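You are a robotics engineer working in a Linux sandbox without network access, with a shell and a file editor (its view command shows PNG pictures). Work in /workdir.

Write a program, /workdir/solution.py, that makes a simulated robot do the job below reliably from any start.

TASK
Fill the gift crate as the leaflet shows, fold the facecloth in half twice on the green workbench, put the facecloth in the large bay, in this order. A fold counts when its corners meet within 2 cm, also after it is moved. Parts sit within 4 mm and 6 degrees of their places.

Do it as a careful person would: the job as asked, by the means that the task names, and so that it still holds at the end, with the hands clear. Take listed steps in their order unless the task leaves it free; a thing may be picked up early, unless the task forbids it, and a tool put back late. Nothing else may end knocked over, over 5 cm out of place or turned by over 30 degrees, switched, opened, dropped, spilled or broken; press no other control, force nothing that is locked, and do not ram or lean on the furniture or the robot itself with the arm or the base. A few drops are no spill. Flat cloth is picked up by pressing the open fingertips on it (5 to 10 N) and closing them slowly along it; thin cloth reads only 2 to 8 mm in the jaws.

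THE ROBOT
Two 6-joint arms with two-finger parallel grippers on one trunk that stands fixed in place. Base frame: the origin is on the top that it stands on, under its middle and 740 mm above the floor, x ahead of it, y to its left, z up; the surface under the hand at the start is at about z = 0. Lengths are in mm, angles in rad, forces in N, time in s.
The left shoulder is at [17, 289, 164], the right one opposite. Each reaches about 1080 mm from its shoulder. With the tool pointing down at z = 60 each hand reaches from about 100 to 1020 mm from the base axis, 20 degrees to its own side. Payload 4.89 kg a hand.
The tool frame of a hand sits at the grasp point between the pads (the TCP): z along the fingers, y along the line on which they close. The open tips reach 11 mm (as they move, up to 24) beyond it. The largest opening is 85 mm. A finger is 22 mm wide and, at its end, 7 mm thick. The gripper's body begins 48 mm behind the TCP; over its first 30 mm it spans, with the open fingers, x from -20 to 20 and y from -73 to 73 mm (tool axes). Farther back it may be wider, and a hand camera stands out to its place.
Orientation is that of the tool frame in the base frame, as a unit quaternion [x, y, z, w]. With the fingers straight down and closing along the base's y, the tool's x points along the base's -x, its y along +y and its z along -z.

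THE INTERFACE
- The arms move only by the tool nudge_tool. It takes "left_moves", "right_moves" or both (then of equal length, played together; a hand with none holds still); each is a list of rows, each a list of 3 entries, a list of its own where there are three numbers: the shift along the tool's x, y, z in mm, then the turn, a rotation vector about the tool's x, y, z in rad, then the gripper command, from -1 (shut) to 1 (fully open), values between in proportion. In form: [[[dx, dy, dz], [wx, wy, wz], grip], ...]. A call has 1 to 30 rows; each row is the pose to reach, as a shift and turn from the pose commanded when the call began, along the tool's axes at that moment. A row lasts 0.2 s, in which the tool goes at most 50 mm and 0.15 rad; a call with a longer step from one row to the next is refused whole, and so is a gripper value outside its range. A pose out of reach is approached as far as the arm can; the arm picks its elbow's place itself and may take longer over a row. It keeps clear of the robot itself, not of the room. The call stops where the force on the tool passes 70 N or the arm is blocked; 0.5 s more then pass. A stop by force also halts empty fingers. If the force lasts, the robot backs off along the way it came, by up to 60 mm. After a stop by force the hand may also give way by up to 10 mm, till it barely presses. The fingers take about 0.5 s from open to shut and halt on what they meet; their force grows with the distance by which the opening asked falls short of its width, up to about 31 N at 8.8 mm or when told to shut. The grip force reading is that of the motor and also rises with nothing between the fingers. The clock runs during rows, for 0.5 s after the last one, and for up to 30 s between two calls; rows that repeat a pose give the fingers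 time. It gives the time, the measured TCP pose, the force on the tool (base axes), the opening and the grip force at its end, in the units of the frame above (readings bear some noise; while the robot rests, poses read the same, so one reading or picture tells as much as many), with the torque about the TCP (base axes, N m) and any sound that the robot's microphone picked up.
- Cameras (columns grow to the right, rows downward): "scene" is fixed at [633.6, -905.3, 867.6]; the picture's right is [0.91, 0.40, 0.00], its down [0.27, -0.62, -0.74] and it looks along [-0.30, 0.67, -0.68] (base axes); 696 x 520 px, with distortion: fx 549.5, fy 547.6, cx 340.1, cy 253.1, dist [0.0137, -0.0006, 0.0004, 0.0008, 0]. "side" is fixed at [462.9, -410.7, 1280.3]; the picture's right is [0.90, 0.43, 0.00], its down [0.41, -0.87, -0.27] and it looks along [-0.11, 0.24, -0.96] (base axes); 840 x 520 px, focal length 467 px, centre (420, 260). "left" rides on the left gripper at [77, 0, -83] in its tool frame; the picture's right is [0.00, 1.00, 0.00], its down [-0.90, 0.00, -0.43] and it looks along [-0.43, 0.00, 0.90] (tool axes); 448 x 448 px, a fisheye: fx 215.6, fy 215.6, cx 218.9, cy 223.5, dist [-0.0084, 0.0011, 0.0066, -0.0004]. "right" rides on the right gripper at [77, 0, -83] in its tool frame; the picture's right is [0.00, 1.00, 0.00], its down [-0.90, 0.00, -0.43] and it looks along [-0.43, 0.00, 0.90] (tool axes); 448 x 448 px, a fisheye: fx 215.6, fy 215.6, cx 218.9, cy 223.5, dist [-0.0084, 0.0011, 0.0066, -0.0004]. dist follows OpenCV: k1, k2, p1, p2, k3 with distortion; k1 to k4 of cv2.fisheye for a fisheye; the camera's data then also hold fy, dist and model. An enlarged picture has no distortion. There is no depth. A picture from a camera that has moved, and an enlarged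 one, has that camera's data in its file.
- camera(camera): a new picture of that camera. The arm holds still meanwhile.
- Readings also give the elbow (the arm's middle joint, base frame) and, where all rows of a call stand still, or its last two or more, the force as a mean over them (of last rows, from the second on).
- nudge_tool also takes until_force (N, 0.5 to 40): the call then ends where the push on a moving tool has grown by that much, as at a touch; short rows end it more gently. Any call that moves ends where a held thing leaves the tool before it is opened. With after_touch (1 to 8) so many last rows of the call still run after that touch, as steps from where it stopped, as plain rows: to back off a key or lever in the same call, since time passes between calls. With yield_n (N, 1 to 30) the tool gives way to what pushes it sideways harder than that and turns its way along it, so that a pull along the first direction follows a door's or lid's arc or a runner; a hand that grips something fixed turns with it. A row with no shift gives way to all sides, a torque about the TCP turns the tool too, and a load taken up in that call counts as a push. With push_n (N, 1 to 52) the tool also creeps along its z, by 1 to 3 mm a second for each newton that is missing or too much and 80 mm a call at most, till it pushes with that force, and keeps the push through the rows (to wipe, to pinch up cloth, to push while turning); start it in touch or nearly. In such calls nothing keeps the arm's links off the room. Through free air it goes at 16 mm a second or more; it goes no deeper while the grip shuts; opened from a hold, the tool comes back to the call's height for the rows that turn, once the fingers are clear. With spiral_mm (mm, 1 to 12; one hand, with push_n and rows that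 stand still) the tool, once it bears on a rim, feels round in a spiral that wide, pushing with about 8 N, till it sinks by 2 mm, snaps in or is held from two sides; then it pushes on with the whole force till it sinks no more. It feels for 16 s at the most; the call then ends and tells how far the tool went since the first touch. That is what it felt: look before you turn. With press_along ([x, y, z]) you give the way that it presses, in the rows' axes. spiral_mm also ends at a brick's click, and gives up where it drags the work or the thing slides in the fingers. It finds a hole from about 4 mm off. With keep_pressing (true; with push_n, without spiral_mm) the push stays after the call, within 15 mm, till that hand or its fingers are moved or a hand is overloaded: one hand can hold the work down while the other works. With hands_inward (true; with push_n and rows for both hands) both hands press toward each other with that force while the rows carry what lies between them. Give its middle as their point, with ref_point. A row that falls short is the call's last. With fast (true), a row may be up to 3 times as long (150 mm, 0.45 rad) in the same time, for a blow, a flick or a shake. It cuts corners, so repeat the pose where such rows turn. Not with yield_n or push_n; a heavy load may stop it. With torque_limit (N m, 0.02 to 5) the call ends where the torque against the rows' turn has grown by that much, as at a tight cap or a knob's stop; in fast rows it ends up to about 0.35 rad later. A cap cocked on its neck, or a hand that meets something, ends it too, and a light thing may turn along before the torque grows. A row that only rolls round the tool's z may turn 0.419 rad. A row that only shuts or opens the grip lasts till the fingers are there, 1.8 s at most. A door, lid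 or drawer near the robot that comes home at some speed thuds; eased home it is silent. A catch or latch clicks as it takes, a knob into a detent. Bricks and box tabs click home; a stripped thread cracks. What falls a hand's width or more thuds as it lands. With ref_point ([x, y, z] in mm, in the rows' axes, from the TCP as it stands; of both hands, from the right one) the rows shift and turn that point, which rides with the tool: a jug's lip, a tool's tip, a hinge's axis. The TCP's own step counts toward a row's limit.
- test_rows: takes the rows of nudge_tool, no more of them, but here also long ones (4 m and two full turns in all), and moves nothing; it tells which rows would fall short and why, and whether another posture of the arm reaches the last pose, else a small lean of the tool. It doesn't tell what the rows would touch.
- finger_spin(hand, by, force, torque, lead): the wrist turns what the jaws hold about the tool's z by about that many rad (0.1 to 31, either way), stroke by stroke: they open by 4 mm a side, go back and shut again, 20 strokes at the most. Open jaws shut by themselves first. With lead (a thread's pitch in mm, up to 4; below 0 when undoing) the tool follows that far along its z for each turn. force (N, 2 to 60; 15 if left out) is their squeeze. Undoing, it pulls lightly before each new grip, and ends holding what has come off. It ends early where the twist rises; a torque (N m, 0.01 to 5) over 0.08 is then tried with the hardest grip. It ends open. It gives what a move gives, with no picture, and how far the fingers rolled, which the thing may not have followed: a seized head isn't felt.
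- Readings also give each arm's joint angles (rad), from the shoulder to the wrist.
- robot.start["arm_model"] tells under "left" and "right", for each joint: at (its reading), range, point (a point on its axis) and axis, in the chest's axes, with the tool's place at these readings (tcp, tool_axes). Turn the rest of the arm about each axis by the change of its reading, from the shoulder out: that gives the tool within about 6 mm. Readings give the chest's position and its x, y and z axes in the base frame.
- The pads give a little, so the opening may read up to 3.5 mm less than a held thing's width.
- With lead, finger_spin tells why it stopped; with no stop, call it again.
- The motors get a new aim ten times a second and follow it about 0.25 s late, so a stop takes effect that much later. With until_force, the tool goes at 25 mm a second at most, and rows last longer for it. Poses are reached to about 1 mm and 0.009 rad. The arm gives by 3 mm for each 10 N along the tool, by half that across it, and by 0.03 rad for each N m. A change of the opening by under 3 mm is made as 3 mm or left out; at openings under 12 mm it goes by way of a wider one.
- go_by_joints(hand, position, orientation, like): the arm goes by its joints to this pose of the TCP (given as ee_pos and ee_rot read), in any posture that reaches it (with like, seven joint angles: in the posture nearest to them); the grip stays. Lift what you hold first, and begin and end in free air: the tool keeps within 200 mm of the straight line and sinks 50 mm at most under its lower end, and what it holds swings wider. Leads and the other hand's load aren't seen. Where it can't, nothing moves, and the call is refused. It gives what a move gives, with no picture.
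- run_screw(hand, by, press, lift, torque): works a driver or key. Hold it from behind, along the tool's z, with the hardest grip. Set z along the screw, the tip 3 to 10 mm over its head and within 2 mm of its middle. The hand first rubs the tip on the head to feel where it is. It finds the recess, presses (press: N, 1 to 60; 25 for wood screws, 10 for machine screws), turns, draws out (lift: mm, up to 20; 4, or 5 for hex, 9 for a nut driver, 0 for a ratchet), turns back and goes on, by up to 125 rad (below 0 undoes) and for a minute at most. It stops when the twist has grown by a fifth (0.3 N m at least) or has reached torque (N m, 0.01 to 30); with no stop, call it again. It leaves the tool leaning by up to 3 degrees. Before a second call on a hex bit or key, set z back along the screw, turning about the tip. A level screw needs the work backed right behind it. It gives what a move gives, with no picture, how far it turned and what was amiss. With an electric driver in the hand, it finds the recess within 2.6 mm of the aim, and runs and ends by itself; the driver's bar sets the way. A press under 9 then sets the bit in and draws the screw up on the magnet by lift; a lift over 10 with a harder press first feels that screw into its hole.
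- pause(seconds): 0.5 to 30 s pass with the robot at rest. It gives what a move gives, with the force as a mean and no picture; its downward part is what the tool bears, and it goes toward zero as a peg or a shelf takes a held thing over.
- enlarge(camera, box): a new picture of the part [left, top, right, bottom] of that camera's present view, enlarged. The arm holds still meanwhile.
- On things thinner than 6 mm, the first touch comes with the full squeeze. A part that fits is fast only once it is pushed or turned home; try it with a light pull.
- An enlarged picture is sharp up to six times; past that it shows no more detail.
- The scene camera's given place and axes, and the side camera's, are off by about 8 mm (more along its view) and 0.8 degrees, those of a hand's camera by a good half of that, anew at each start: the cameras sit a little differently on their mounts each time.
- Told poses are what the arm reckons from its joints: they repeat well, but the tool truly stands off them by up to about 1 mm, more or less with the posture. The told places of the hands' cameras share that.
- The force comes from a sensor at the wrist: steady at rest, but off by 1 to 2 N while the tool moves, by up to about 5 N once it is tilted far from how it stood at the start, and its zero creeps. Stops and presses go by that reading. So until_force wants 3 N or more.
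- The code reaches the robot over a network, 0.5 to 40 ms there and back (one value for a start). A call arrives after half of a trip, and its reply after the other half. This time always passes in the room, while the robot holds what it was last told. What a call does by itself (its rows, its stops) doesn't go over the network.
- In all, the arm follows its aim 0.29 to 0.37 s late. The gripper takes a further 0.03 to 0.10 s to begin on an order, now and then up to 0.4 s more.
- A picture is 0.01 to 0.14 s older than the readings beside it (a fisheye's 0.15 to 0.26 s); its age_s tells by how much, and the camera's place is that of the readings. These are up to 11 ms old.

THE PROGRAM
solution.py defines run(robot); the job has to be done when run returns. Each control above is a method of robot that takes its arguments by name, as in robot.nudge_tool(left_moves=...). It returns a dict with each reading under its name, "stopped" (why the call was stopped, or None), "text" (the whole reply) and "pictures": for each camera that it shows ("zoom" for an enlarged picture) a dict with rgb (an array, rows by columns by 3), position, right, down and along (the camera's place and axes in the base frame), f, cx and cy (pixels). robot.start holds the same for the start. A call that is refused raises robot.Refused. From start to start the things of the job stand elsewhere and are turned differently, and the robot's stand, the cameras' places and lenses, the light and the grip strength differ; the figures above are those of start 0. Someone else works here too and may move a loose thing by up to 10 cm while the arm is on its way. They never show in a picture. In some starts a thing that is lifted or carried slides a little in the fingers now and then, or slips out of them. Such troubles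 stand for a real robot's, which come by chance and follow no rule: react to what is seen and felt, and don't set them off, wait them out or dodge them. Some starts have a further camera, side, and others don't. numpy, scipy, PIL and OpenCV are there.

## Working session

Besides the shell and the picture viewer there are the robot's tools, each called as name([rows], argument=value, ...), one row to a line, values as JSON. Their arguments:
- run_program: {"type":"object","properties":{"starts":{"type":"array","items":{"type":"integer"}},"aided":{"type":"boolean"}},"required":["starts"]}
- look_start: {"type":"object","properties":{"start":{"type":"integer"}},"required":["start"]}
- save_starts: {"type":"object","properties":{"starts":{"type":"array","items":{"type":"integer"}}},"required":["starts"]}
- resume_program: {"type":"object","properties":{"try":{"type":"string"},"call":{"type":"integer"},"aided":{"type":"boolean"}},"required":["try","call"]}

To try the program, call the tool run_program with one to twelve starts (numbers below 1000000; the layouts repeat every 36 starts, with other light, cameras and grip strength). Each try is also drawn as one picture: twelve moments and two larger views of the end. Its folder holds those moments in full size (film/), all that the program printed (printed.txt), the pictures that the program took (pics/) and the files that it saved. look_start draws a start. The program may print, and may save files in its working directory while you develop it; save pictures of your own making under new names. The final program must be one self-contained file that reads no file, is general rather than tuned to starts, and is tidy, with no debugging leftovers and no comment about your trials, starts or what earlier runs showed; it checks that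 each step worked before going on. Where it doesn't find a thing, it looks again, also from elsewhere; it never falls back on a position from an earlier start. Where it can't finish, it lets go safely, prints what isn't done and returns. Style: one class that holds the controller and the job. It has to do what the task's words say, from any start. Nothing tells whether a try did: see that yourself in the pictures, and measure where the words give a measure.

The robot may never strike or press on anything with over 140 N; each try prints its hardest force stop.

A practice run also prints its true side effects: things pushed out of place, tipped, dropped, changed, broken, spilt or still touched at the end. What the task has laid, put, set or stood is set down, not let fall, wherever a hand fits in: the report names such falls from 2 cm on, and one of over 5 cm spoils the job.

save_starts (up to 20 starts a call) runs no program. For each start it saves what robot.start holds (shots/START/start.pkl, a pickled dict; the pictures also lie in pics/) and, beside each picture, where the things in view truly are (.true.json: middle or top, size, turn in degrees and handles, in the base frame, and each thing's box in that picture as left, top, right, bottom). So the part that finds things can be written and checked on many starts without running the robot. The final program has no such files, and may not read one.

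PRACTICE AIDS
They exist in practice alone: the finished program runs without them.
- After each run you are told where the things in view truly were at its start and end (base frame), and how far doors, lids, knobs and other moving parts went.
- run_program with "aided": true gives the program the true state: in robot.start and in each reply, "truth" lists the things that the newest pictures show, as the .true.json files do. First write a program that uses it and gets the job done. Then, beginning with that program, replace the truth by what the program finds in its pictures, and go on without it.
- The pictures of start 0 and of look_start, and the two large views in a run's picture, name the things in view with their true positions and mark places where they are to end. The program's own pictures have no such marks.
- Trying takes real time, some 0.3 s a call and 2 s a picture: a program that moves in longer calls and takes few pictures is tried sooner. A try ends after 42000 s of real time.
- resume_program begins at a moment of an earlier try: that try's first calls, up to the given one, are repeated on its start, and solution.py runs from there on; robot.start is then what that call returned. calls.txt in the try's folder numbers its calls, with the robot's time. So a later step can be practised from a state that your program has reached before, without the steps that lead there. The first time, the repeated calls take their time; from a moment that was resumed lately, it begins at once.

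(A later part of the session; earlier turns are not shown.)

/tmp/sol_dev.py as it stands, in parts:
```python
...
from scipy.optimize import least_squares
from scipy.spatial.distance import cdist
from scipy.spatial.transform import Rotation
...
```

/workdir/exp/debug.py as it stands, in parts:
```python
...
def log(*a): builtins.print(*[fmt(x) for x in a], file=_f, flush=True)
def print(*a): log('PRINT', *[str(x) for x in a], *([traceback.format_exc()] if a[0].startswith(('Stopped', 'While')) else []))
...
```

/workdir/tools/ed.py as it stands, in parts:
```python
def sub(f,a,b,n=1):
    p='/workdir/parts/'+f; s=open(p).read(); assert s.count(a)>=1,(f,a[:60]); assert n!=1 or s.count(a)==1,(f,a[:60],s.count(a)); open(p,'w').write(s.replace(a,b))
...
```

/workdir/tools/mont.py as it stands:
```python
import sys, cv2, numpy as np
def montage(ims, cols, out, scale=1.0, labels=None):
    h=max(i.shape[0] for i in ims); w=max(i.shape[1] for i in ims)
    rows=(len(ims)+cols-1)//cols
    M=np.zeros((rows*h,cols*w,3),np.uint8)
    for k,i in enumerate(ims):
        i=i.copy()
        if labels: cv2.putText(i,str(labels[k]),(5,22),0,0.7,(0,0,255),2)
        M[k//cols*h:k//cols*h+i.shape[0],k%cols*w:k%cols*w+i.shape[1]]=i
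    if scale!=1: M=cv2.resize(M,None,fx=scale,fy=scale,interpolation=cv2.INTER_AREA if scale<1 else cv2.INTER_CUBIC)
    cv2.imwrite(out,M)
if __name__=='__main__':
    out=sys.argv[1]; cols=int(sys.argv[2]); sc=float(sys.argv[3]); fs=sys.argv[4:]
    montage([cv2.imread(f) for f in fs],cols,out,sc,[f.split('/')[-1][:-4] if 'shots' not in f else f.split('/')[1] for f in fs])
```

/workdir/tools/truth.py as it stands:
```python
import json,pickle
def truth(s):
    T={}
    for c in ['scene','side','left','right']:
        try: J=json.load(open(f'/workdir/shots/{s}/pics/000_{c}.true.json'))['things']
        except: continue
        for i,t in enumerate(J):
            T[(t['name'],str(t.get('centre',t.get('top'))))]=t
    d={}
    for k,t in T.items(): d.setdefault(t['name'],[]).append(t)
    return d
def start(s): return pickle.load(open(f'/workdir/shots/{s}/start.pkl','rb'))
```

```bash
cd /workdir; f() { sed -n "$2,$3p" runs/056_start$1/log.txt | grep -v 'note v.* crate\|add_parts\|leaflet leaflet\|> pick\|> in_place\|  = \|STOP' | sed 's/\([0-9][0-9]\)\.[0-9]\+/\1/g' | cut -c1-190; }; f 41 240 297 | tail -22; echo; f 41 45 75;  echo; f 41 495 530
```

```text
       note v108 short 0 short@[524, -140, 2.0] z[-0.128, 0.992, 0.0] yaw-172 sup0.78 TRUE [524, -141, 2.0] yaw -173 tilt 90
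       note v109 short 0 short@[524, -140, 1.9] z[-0.129, 0.992, -0.0] yaw-172 sup0.76 TRUE [524, -141, 2.0] yaw -173 tilt 90
      > take call 430 t 640 right short@[524, -140, 1.9] z[-0.129, 0.992, -0.0] yaw-172 sup0.76 .. [525, -151, 22, 0.0, 0.0, 1.7]
         shut [525, -150, 27, 0.0, -0.0, 1.7] 0.0 [-2.7, -0.4, 10]
PRINT Trying again: the fingers did not get the short divider
    > lift call 437 t 653 short 0
       note v110 short 0 short@[527, -139, 2.0] z[-0.116, 0.993, 0.0] yaw-173 sup0.94 TRUE [528, -140, 2.0] yaw -173 tilt 90
       note v111 short 0 short@[527, -139, 1.9] z[-0.117, 0.993, -0.0] yaw-173 sup0.96 TRUE [528, -140, 2.0] yaw -173 tilt 90
      > take call 443 t 661 right short@[527, -139, 1.9] z[-0.117, 0.993, -0.0] yaw-173 sup0.96 .. [527, -139, 22, 0.0, -0.0, 1.69]
         shut [528, -139, 27, 0.0, -0.0, 1.69] 0.0 [-0.9, -0.7, 7.8]
PRINT Trying again: the fingers did not get the short divider
    > lift call 450 t 674 short 0
       note v112 short 0 short@[522, -139, 2.0] z[-0.11, 0.994, 0.0] yaw-173 sup0.94 TRUE [523, -141, 2.0] yaw -174 tilt 90
       note v113 short 0 short@[522, -139, 2.0] z[-0.11, 0.994, -0.0] yaw-173 sup0.95 TRUE [523, -141, 2.0] yaw -174 tilt 90
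      > take call 456 t 683 right short@[522, -139, 2.0] z[-0.11, 0.994, -0.0] yaw-173 sup0.95 .. [522, -139, 22, -0.0, -0.0, 1.68]
         shut [522, -139, 21, 0.0, 0.0, 1.68] 44 [-0.8, 0.1, 2.6]
  > hand_over call 463 t 694 right
     carried v115 short@[510, -37, 187] z[0.516, 0.515, 0.685] yaw135 sup0.66 moved [-0.02, 0.84, 1.35] gap 44 TRUE [510, -39, 185] yaw 135 tilt 46
    > take call 469 t 707 left short@[510, -37, 187] z[0.516, 0.515, 0.685] yaw135 sup0.00 .. [521, -27, 200, -0.58, 0.58, -0.78]
       shut [521, -26, 200, -0.58, 0.57, -0.78] 3.9 [0.5, 0.6, 0.5]
       shut [521, -26, 200, -0.58, 0.57, -0.78] 3.9 [0.2, 0.7, -0.1]
  > seat call 476 t 719 left ['short', -97, 25, 0.0] 1

       shut [523, -27, 199, -0.57, 0.59, -0.79] 3.9 [0.1, 0.0, 0.1]
  > seat call 94 t 158 left ['long', -72, 0.0, 1.57] 0
SOUND 95 heard: thud
DROP long [489, 17, 199] rel [-72, -0.69, 199]
PRINT Trying again: the left arm was stopped: scripted
PRINT Trying again: the long divider is not seen in its place
    > survey call 101 t 163
         note v30 long 0 long@[508, 12, 23] z[0.999, 0.053, -0.008] yaw93 sup0.94 TRUE [509, 9.0, 25] yaw 93 tilt 91
    > lift call 110 t 173 long 0
       note v31 long 0 long@[508, 8.4, 24] z[0.998, 0.052, -0.018] yaw93 sup0.96 TRUE [509, 9.0, 25] yaw 93 tilt 91
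       note v32 long 0 long@[508, 9.7, 25] z[0.999, 0.048, -0.021] yaw92 sup0.95 TRUE [509, 9.0, 25] yaw 93 tilt 91
      > take call 117 t 191 right long@[508, 9.7, 25] z[0.999, 0.048, -0.021] yaw92 sup0.95 .. [512, -60, 63, -0.16, 0.01, 0.05]
         shut [513, -60, 64, -0.16, 0.01, 0.05] 0.0 [-0.4, 0.6, 2.6]
PRINT Trying again: the fingers did not get the long divider
    > lift call 123 t 200 long 0
       note v33 long 0 long@[507, 14, 23] z[0.998, 0.054, -0.022] yaw93 sup0.92 TRUE [509, 14, 25] yaw 93 tilt 90
       note v34 long 0 long@[508, 13, 24] z[0.998, 0.059, 0.014] yaw93 sup0.91 TRUE [509, 14, 25] yaw 93 tilt 90
      > take call 130 t 213 left long@[508, 13, 24] z[0.998, 0.059, 0.014] yaw93 sup0.91 .. [503, 91, 40, -0.13, -0.02, 0.06]
         shut [503, 90, 43, -0.14, -0.03, 0.06] 0.0 [0.0, -0.4, -0.1]
PRINT Trying again: the fingers did not get the long divider

  > seat call 809 t 1203 right ['orange', -97, 0.0, 0.0] 1
SOUND 811 heard: thud
DROP orange [576, -214, 230] rel [32, -223, 231]
PRINT Trying again: the right arm was stopped: scripted
PRINT Trying again: the orange bottle is not seen in its place
    > survey call 817 t 1212
         note v215 orange 0 orange@[644, -311, 27] z[-0.837, 0.548, 0.0] yaw57 sup0.56 TRUE [662, -324, 28] yaw 56 tilt 90
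    > lift call 826 t 1223 orange 0
       note v216 orange 0 orange@[643, -311, 29] z[-0.836, 0.548, 0.028] yaw151 sup0.47 TRUE [662, -324, 28] yaw 56 tilt 90
      > survey call 832 t 1232
           note v220 orange 0 orange@[643, -311, 27] z[-0.843, 0.538, 0.0] yaw58 sup0.56 TRUE [662, -324, 28] yaw 56 tilt 90
PRINT Trying again: the orange bottle is no longer where it was seen
    > lift call 841 t 1246 orange 0
       note v221 orange 0 orange@[643, -311, 30] z[-0.835, 0.549, 0.032] yaw109 sup0.47 TRUE [662, -324, 28] yaw 56 tilt 90
       note v222 orange 0 orange@[641, -310, 27] z[-0.833, 0.553, 0.0] yaw56 sup0.45 TRUE [662, -324, 28] yaw 56 tilt 90
      > take call 847 t 1256 right orange@[641, -310, 27] z[-0.833, 0.553, 0.0] yaw56 sup0.45 .. [649, -315, 42, -0.01, 0.0, -0.59]
         shut [648, -314, 42, -0.01, 0.0, -0.58] 38 [-0.3, 0.7, 0.0]
  > hand_over call 853 t 1265 right
     carried v224 orange@[545, -51, 165] z[-0.501, 0.504, 0.703] yaw134 sup0.36 moved [-1.93, 1.59, 0.94] gap 38 TRUE [559, -64, 148] yaw 24 tilt 134
    > take call 858 t 1273 left orange@[545, -51, 165] z[-0.501, 0.504, 0.703] yaw134 sup0.00 .. [520, -26, 199, -0.56, -0.56, -0.79]
       shut [521, -26, 200, -0.57, -0.55, -0.79] 0.0 [-0.6, -0.2, -1.1]
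PRINT Trying again: the fingers did not get the orange bottle
  > hand_over call 864 t 1283 right
     carried v226 orange@[546, -54, 165] z[-0.487, 0.494, 0.72] yaw135 sup0.39 moved [0.96, -1.11, 0.8] gap 38 TRUE [560, -67, 147] yaw 24 tilt 134
```

```bash
cd /workdir; python3 - <<'E'
import re,glob
for f in sorted(glob.glob('runs/05[3-6]_start*/log.txt')):
    L=open(f).read().split('\n')
    for i,l in enumerate(L):
        m=re.search(r'> take .* (\w+) short@\[([^\]]*)\] z\[([^\]]*)\].*\.\. \[([^\]]*)\]',l)
        if m and float(m.group(2).split(',')[2])<16:
            out=[]
            for k in L[i+1:i+4]:
                if 'STOP' in k: n=re.findall(r'\[([^\]]*)\]',k); out.append('stop z%s f%s'%(n[0].split(',')[2],n[1].split(',')[2]))
                elif 'shut' in k: n=re.search(r'\[([^\]]*)\] ([\d.-]+) \[([^\]]*)\]',k); out.append('shut z%s gap %s f%s'%(n.group(1).split(',')[2],n.group(2),n.group(3).split(',')[2])); break
                else: break
            p=[float(x) for x in m.group(4).split(',')]; t=[float(x) for x in m.group(2).split(',')]
            print(f[5:16],m.group(1)[0],'z',t[2],'pose z %.1f lean %.2f off %.0f'%(p[2],abs(p[3])+abs(p[4]),((p[0]-t[0])**2+(p[1]-t[1])**2)**.5),*out)
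E
```

```text
053_start17 r z 6.1 pose z 26.4 lean 0.00 off 0 stop z 32.6 f 1.0
053_start17 r z 10.0 pose z 30.3 lean 0.00 off 0 stop z 32.1 f 1.5 shut z 35.8 gap 0.0 f 7.2
053_start17 r z 9.9 pose z 30.2 lean 0.00 off 0 stop z 32.1 f 1.8 shut z 35.8 gap 0.0 f 7.8
053_start17 r z 6.2 pose z 26.5 lean 0.00 off 0 stop z 32.0 f 1.4 shut z 35.6 gap 0.0 f 8.8
053_start17 r z 10.1 pose z 30.4 lean 0.00 off 0 stop z 32.4 f 1.0 shut z 35.5 gap 0.0 f 7.7
053_start17 r z 9.9 pose z 30.2 lean 0.00 off 0 stop z 35.2 f 1.2 shut z 35.9 gap 0.0 f 0.3
053_start17 r z 10.1 pose z 30.5 lean 0.00 off 0 stop z 32.2 f 0.8 stop z 36.3 f 0.3 shut z 36.3 gap 10.9 f 0.3
053_start17 r z 10.1 pose z 30.4 lean 0.00 off 0 stop z 32.2 f 1.5 shut z 35.7 gap 0.0 f 8.4
054_start21 r z 10.0 pose z 30.3 lean 0.00 off 11 stop z 27.8 f 0.1 shut z 29.8 gap 44.9 f 4.8
055_start18 r z 15.6 pose z 35.6 lean 0.10 off 2 shut z 35.6 gap 13.2 f 0.8
055_start28 r z 10.0 pose z 30.3 lean 0.00 off 11 stop z 35.8 f 0.8
055_start28 r z 10.0 pose z 30.4 lean 0.00 off 0 stop z 35.8 f 1.6
055_start28 r z 10.1 pose z 30.5 lean 0.00 off 11 stop z 35.9 f 1.6
055_start28 r z 10.1 pose z 30.4 lean 0.00 off 0 stop z 35.7 f 2.3
055_start28 r z 9.9 pose z 30.2 lean 0.00 off 11 stop z 35.5 f 1.0
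055_start28 r z 10.1 pose z 30.4 lean 0.00 off 11 stop z 35.4 f 1.4
055_start28 r z 10.0 pose z 30.3 lean 0.00 off 0 stop z 35.5 f 1.7
055_start28 r z 10.1 pose z 30.4 lean 0.00 off 11 stop z 34.2 f 0.1
055_start28 r z 11.8 pose z 32.6 lean 0.07 off 10 stop z 36.3 f 1.5
055_start28 r z 12.1 pose z 32.5 lean 0.07 off 1 stop z 35.5 f 0.7
055_start28 r z 11.7 pose z 31.6 lean 0.06 off 12 stop z 35.1 f 1.8
055_start28 r z 10.1 pose z 30.4 lean 0.00 off 11 stop z 35.6 f 1.8
055_start38 r z 10.1 pose z 30.4 lean 0.00 off 0 stop z 35.9 f 1.6
055_start38 r z 9.9 pose z 30.2 lean 0.00 off 11 stop z 35.9 f 1.7
055_start38 r z 10.0 pose z 30.4 lean 0.00 off 11 stop z 35.8 f 1.4
055_start38 r z 10.0 pose z 30.3 lean 0.00 off 0 stop z 35.8 f 1.8
055_start38 r z 6.1 pose z 26.5 lean 0.00 off 11 stop z 35.8 f 1.0
055_start38 r z 9.9 pose z 30.2 lean 0.00 off 11 stop z 35.8 f 1.4
055_start38 r z 7.6 pose z 27.9 lean 0.02 off 0 stop z 35.9 f 0.3
055_start38 r z 9.9 pose z 30.3 lean 0.00 off 11 stop z 35.8 f 0.6
055_start38 r z 10.0 pose z 30.4 lean 0.00 off 11 stop z 35.8 f 1.6
055_start38 r z 10.0 pose z 30.3 lean 0.00 off 0 stop z 35.8 f 1.5
055_start38 r z 10.1 pose z 30.4 lean 0.00 off 11 stop z 36.0 f 2.4
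055_start38 r z 10.0 pose z 30.3 lean 0.00 off 11 stop z 35.7 f 1.3
056_start20 r z 10.0 pose z 31.3 lean 0.00 off 0 stop z 29.9 f 1.1 shut z 31.4 gap 35.9 f 3.5
056_start20 r z 6.1 pose z 26.4 lean 0.00 off 0 stop z 25.7 f -0.6 shut z 27.7 gap 44.8 f 3.8
056_start20 r z 10.0 pose z 31.3 lean 0.00 off 0 stop z 30.5 f 0.5 shut z 31.3 gap 35.9 f 0.0
056_start20 r z 6.1 pose z 26.2 lean 0.00 off 11 stop z 25.5 f 0.3 shut z 27.4 gap 45.1 f 3.0
056_start20 r z 10.1 pose z 30.4 lean 0.00 off 0 stop z 28.3 f 0.4 shut z 30.3 gap 44.8 f 2.5
056_start20 r z 6.0 pose z 27.4 lean 0.00 off 0 stop z 27.1 f 0.1 shut z 28.9 gap 35.9 f 3.3
056_start20 r z 6.1 pose z 26.4 lean 0.00 off 0 stop z 25.6 f 0.5 shut z 27.7 gap 44.8 f 4.9
056_start20 r z 6.0 pose z 27.3 lean 0.00 off 0 stop z 62.0 f 0.7
056_start27 r z 6.0 pose z 19.6 lean 0.14 off 19 stop z 29.7 f 1.4
056_start27 r z 8.7 pose z 28.8 lean 0.19 off 3 stop z 25.4 f 0.9 shut z 26.7 gap 45.2 f 3.3
056_start40 r z 2.1 pose z 22.4 lean 0.00 off 11 stop z 19.8 f 1.3 shut z 22.1 gap 44.8 f 3.1
056_start40 r z 6.1 pose z 26.5 lean 0.00 off 0 stop z 24.9 f 1.2 shut z 27.0 gap 44.8 f 2.4
056_start41 r z 2.0 pose z 22.4 lean 0.00 off 18 stop z 27.8 f 1.1 shut z 31.8 gap 0.0 f 8.8
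056_start41 r z 2.8 pose z 19.0 lean 0.13 off 2 stop z 25.9 f 1.0 shut z 28.7 gap 0.0 f 7.4
056_start41 r z 2.0 pose z 20.9 lean 0.08 off 1 stop z 25.3 f 1.2 shut z 28.7 gap 0.0 f 8.0
056_start41 r z 2.0 pose z 22.3 lean 0.00 off 11 stop z 23.6 f 1.2 shut z 27.7 gap 0.0 f 11.4
056_start41 r z 1.9 pose z 22.2 lean 0.00 off 11 stop z 24.0 f 0.8 shut z 27.8 gap 0.0 f 10.6
056_start41 r z 1.9 pose z 22.3 lean 0.00 off 11 stop z 23.8 f 1.3 shut z 27.8 gap 0.0 f 10.1
056_start41 r z 1.9 pose z 22.3 lean 0.00 off 0 stop z 24.1 f 1.5 shut z 27.9 gap 0.0 f 7.8
056_start41 r z 2.0 pose z 22.3 lean 0.00 off 0 stop z 20.9 f 0.7 shut z 21.9 gap 44.7 f 2.6
056_start41 l z 1.9 pose z 23.2 lean 0.00 off 11 stop z 21.7 f 1.2 shut z 23.0 gap 35.9 f 2.3
056_start41 l z 6.1 pose z 27.4 lean 0.00 off 0 stop z 26.2 f 0.8 shut z 28.1 gap 35.9 f 2.2
056_start41 r z 10.0 pose z 30.3 lean 0.00 off 0 stop z 28.1 f 1.2 shut z 30.0 gap 44.7 f 3.9
056_start41 r z 3.8 pose z 18.4 lean 0.17 off 13 stop z 21.8 f 1.6 shut z 23.6 gap 44.7 f 4.5
056_start42 r z 6.0 pose z 21.6 lean 0.05 off 0 stop z 28.6 f 0.6 shut z 28.7 gap 0.0 f 0.1
056_start42 r z 2.1 pose z 23.4 lean 0.00 off 11 stop z 22.1 f 0.6 shut z 23.7 gap 36.1 f 2.9
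056_start42 r z 6.1 pose z 26.4 lean 0.00 off 18 stop z 25.6 f 1.3 shut z 27.7 gap 44.9 f 3.2
056_start43 r z 2.0 pose z 22.4 lean 0.00 off 0 stop z 20.1 f 1.0 shut z 21.8 gap 44.9 f 3.2
056_start43 r z 10.0 pose z 31.3 lean 0.00 off 0 stop z 29.3 f 0.2 shut z 30.8 gap 36.1 f 3.1
056_start43 l z 6.1 pose z 26.4 lean 0.00 off 0 stop z 25.4 f 0.8 shut z 27.3 gap 44.9 f 5.2
056_start43 r z 2.0 pose z 22.3 lean 0.00 off 11 stop z 20.1 f 1.2 shut z 22.0 gap 44.9 f 3.5
056_start44 r z 2.0 pose z 22.3 lean 0.00 off 0 stop z 21.2 f 1.5 shut z 22.4 gap 44.8 f 3.2
056_start44 r z 6.1 pose z 26.5 lean 0.00 off 0 stop z 25.6 f 1.2 shut z 27.3 gap 44.8 f 3.3
056_start44 r z 6.1 pose z 26.4 lean 0.00 off 0 stop z 25.6 f 0.8 shut z 27.3 gap 44.8 f 3.2
056_start45 r z 6.0 pose z 26.4 lean 0.00 off 0 stop z 25.5 f 0.6 shut z 27.5 gap 44.6 f 5.1
056_start45 r z 2.0 pose z 22.3 lean 0.00 off 11 stop z 20.0 f 1.4 shut z 21.9 gap 44.6 f 4.2
056_start45 r z 14.3 pose z 32.5 lean 0.16 off 16 stop z 30.7 f 1.7 shut z 32.6 gap 44.6 f 4.3
056_start45 l z 6.0 pose z 26.3 lean 0.00 off 0 stop z 24.7 f 0.5 shut z 27.0 gap 44.6 f 4.8
056_start45 l z 6.1 pose z 26.4 lean 0.00 off 0 stop z 25.0 f 0.2 shut z 26.8 gap 45.4 f 2.2
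056_start46 r z 6.0 pose z 27.3 lean 0.00 off 0 stop z 27.1 f 0.2 shut z 28.4 gap 35.8 f 2.8
056_start46 l z 6.0 pose z 26.4 lean 0.00 off 0 stop z 24.7 f 1.0 shut z 26.8 gap 44.8 f 3.8
056_start46 l z 6.1 pose z 26.4 lean 0.00 off 11 stop z 24.8 f 0.9 shut z 26.6 gap 44.8 f 3.0
056_start47 r z 13.0 pose z 27.2 lean 0.22 off 13 stop z 29.6 f 0.8 shut z 31.5 gap 45.1 f 3.1
056_start47 r z 6.1 pose z 26.5 lean 0.00 off 0 stop z 25.7 f 1.1 shut z 27.6 gap 44.9 f 3.1
056_start47 r z 6.1 pose z 26.5 lean 0.00 off 11 stop z 25.4 f 1.3 shut z 27.4 gap 44.9 f 2.6
```

```bash
cd /workdir; cp -r parts parts_056; cat tools/dev.py | head -50; cat tools/ed.py; cd tools; python3 - <<'E'
from ed import *
sub('00_head','from scipy.spatial.distance import cdist','from scipy.spatial import ConvexHull\nfrom scipy.spatial.distance import cdist') if False else None
E
```

```text
import sys,pickle,glob,types,numpy as np,cv2
sys.path.insert(0,'/workdir/tools')
from truth import *
from mont import montage
np.set_printoptions(precision=2,suppress=True,linewidth=170)
def load():
    src=''.join(open(f).read() for f in sorted(glob.glob('/workdir/parts/*.py')))
    m=types.ModuleType('sol'); open('/tmp/sol_dev.py','w').write(src); exec(compile(src,'/tmp/sol_dev.py','exec'),m.__dict__); return m
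S=load()
class Fake:
    def __init__(s,n): s.start=start(n)
def job(n=0): return S.Job(Fake(n))
def views(run): return [pickle.load(open(f,'rb')) for f in sorted(glob.glob(run+'/v*.pkl'))]
def bgr(v): return np.ascontiguousarray(v['rgb'][:,:,::-1])
def tr(v,name):
    T=v['truth']['things'] if isinstance(v['truth'],dict) else v['truth']
    return [t for t in T if t['name']==name]
def tthing(j,t):
    n=t['name']; a=np.radians(t['yaw']); c=np.array(t['centre'],float); Rz=lambda a:j.turn([0,0,a])
    if 'crate' in n: return j.thing('crate',c*[1,1,0],Rz(a-np.pi/2))
    if 'leaflet' in n: return j.thing('leaflet',c*[1,1,0],Rz(a-np.pi/2))
    if 'divider' in n: return j.thing(n.split()[0],c,Rz(a)@j.turn([np.radians(t['tilt']) if t['tilt']>30 else 0,0,0]))
    return j.thing(n.split()[0],c,np.eye(3))
def draw(j,v,things,im=None,k=1):
    im=cv2.resize(bgr(v),None,fx=k,fy=k,interpolation=cv2.INTER_CUBIC) if im is None else im
    for t in things:
        for P,c in j.shape(t['kind']):
            own,n=j.silhouette(v,t,P)
            for p in j.project(v,j.placed(t,own)): cv2.circle(im,tuple(((p+.5)*k*16-8).astype(int).tolist()),12,(0,0,255) if t['support']>0.5 else (255,0,255),-1,cv2.LINE_AA,4)
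    return im
def calibrated(s,run):
    j=job(s); V=views(run); T=pickle.load(open(run+'/truth.pkl','rb')); out={}
    for h in ('left','right'):
        j.balance(j.as_view(start(s)['pictures'][h],h))
        W=[v for v in V if v['camera']==h and v['tag']=='crate']
        if W: out[h]=j.fit(tthing(j,[t for t in T if 'crate' in t['name']][0]),W,14,S.SLACK_LEVEL,h)
    return j,V,T,out
def sub(f,a,b,n=1):
    p='/workdir/parts/'+f; s=open(p).read(); assert s.count(a)>=1,(f,a[:60]); assert n!=1 or s.count(a)==1,(f,a[:60],s.count(a)); open(p,'w').write(s.replace(a,b))
def between(f,a,b,new):
    p='/workdir/parts/'+f; s=open(p).read(); i=s.index(a); k=s.index(b,i); open(p,'w').write(s[:i]+new+s[k:])
```

```bash
cd /workdir; diff -r parts parts_056 && echo same; ls parts_056 | head -20
```

```text
same
00_head.py
10_motion.py
20_camera.py
25_fit.py
27_find.py
30_scene.py
35_parts.py
40_cloth.py
90_job.py
99_run.py
```

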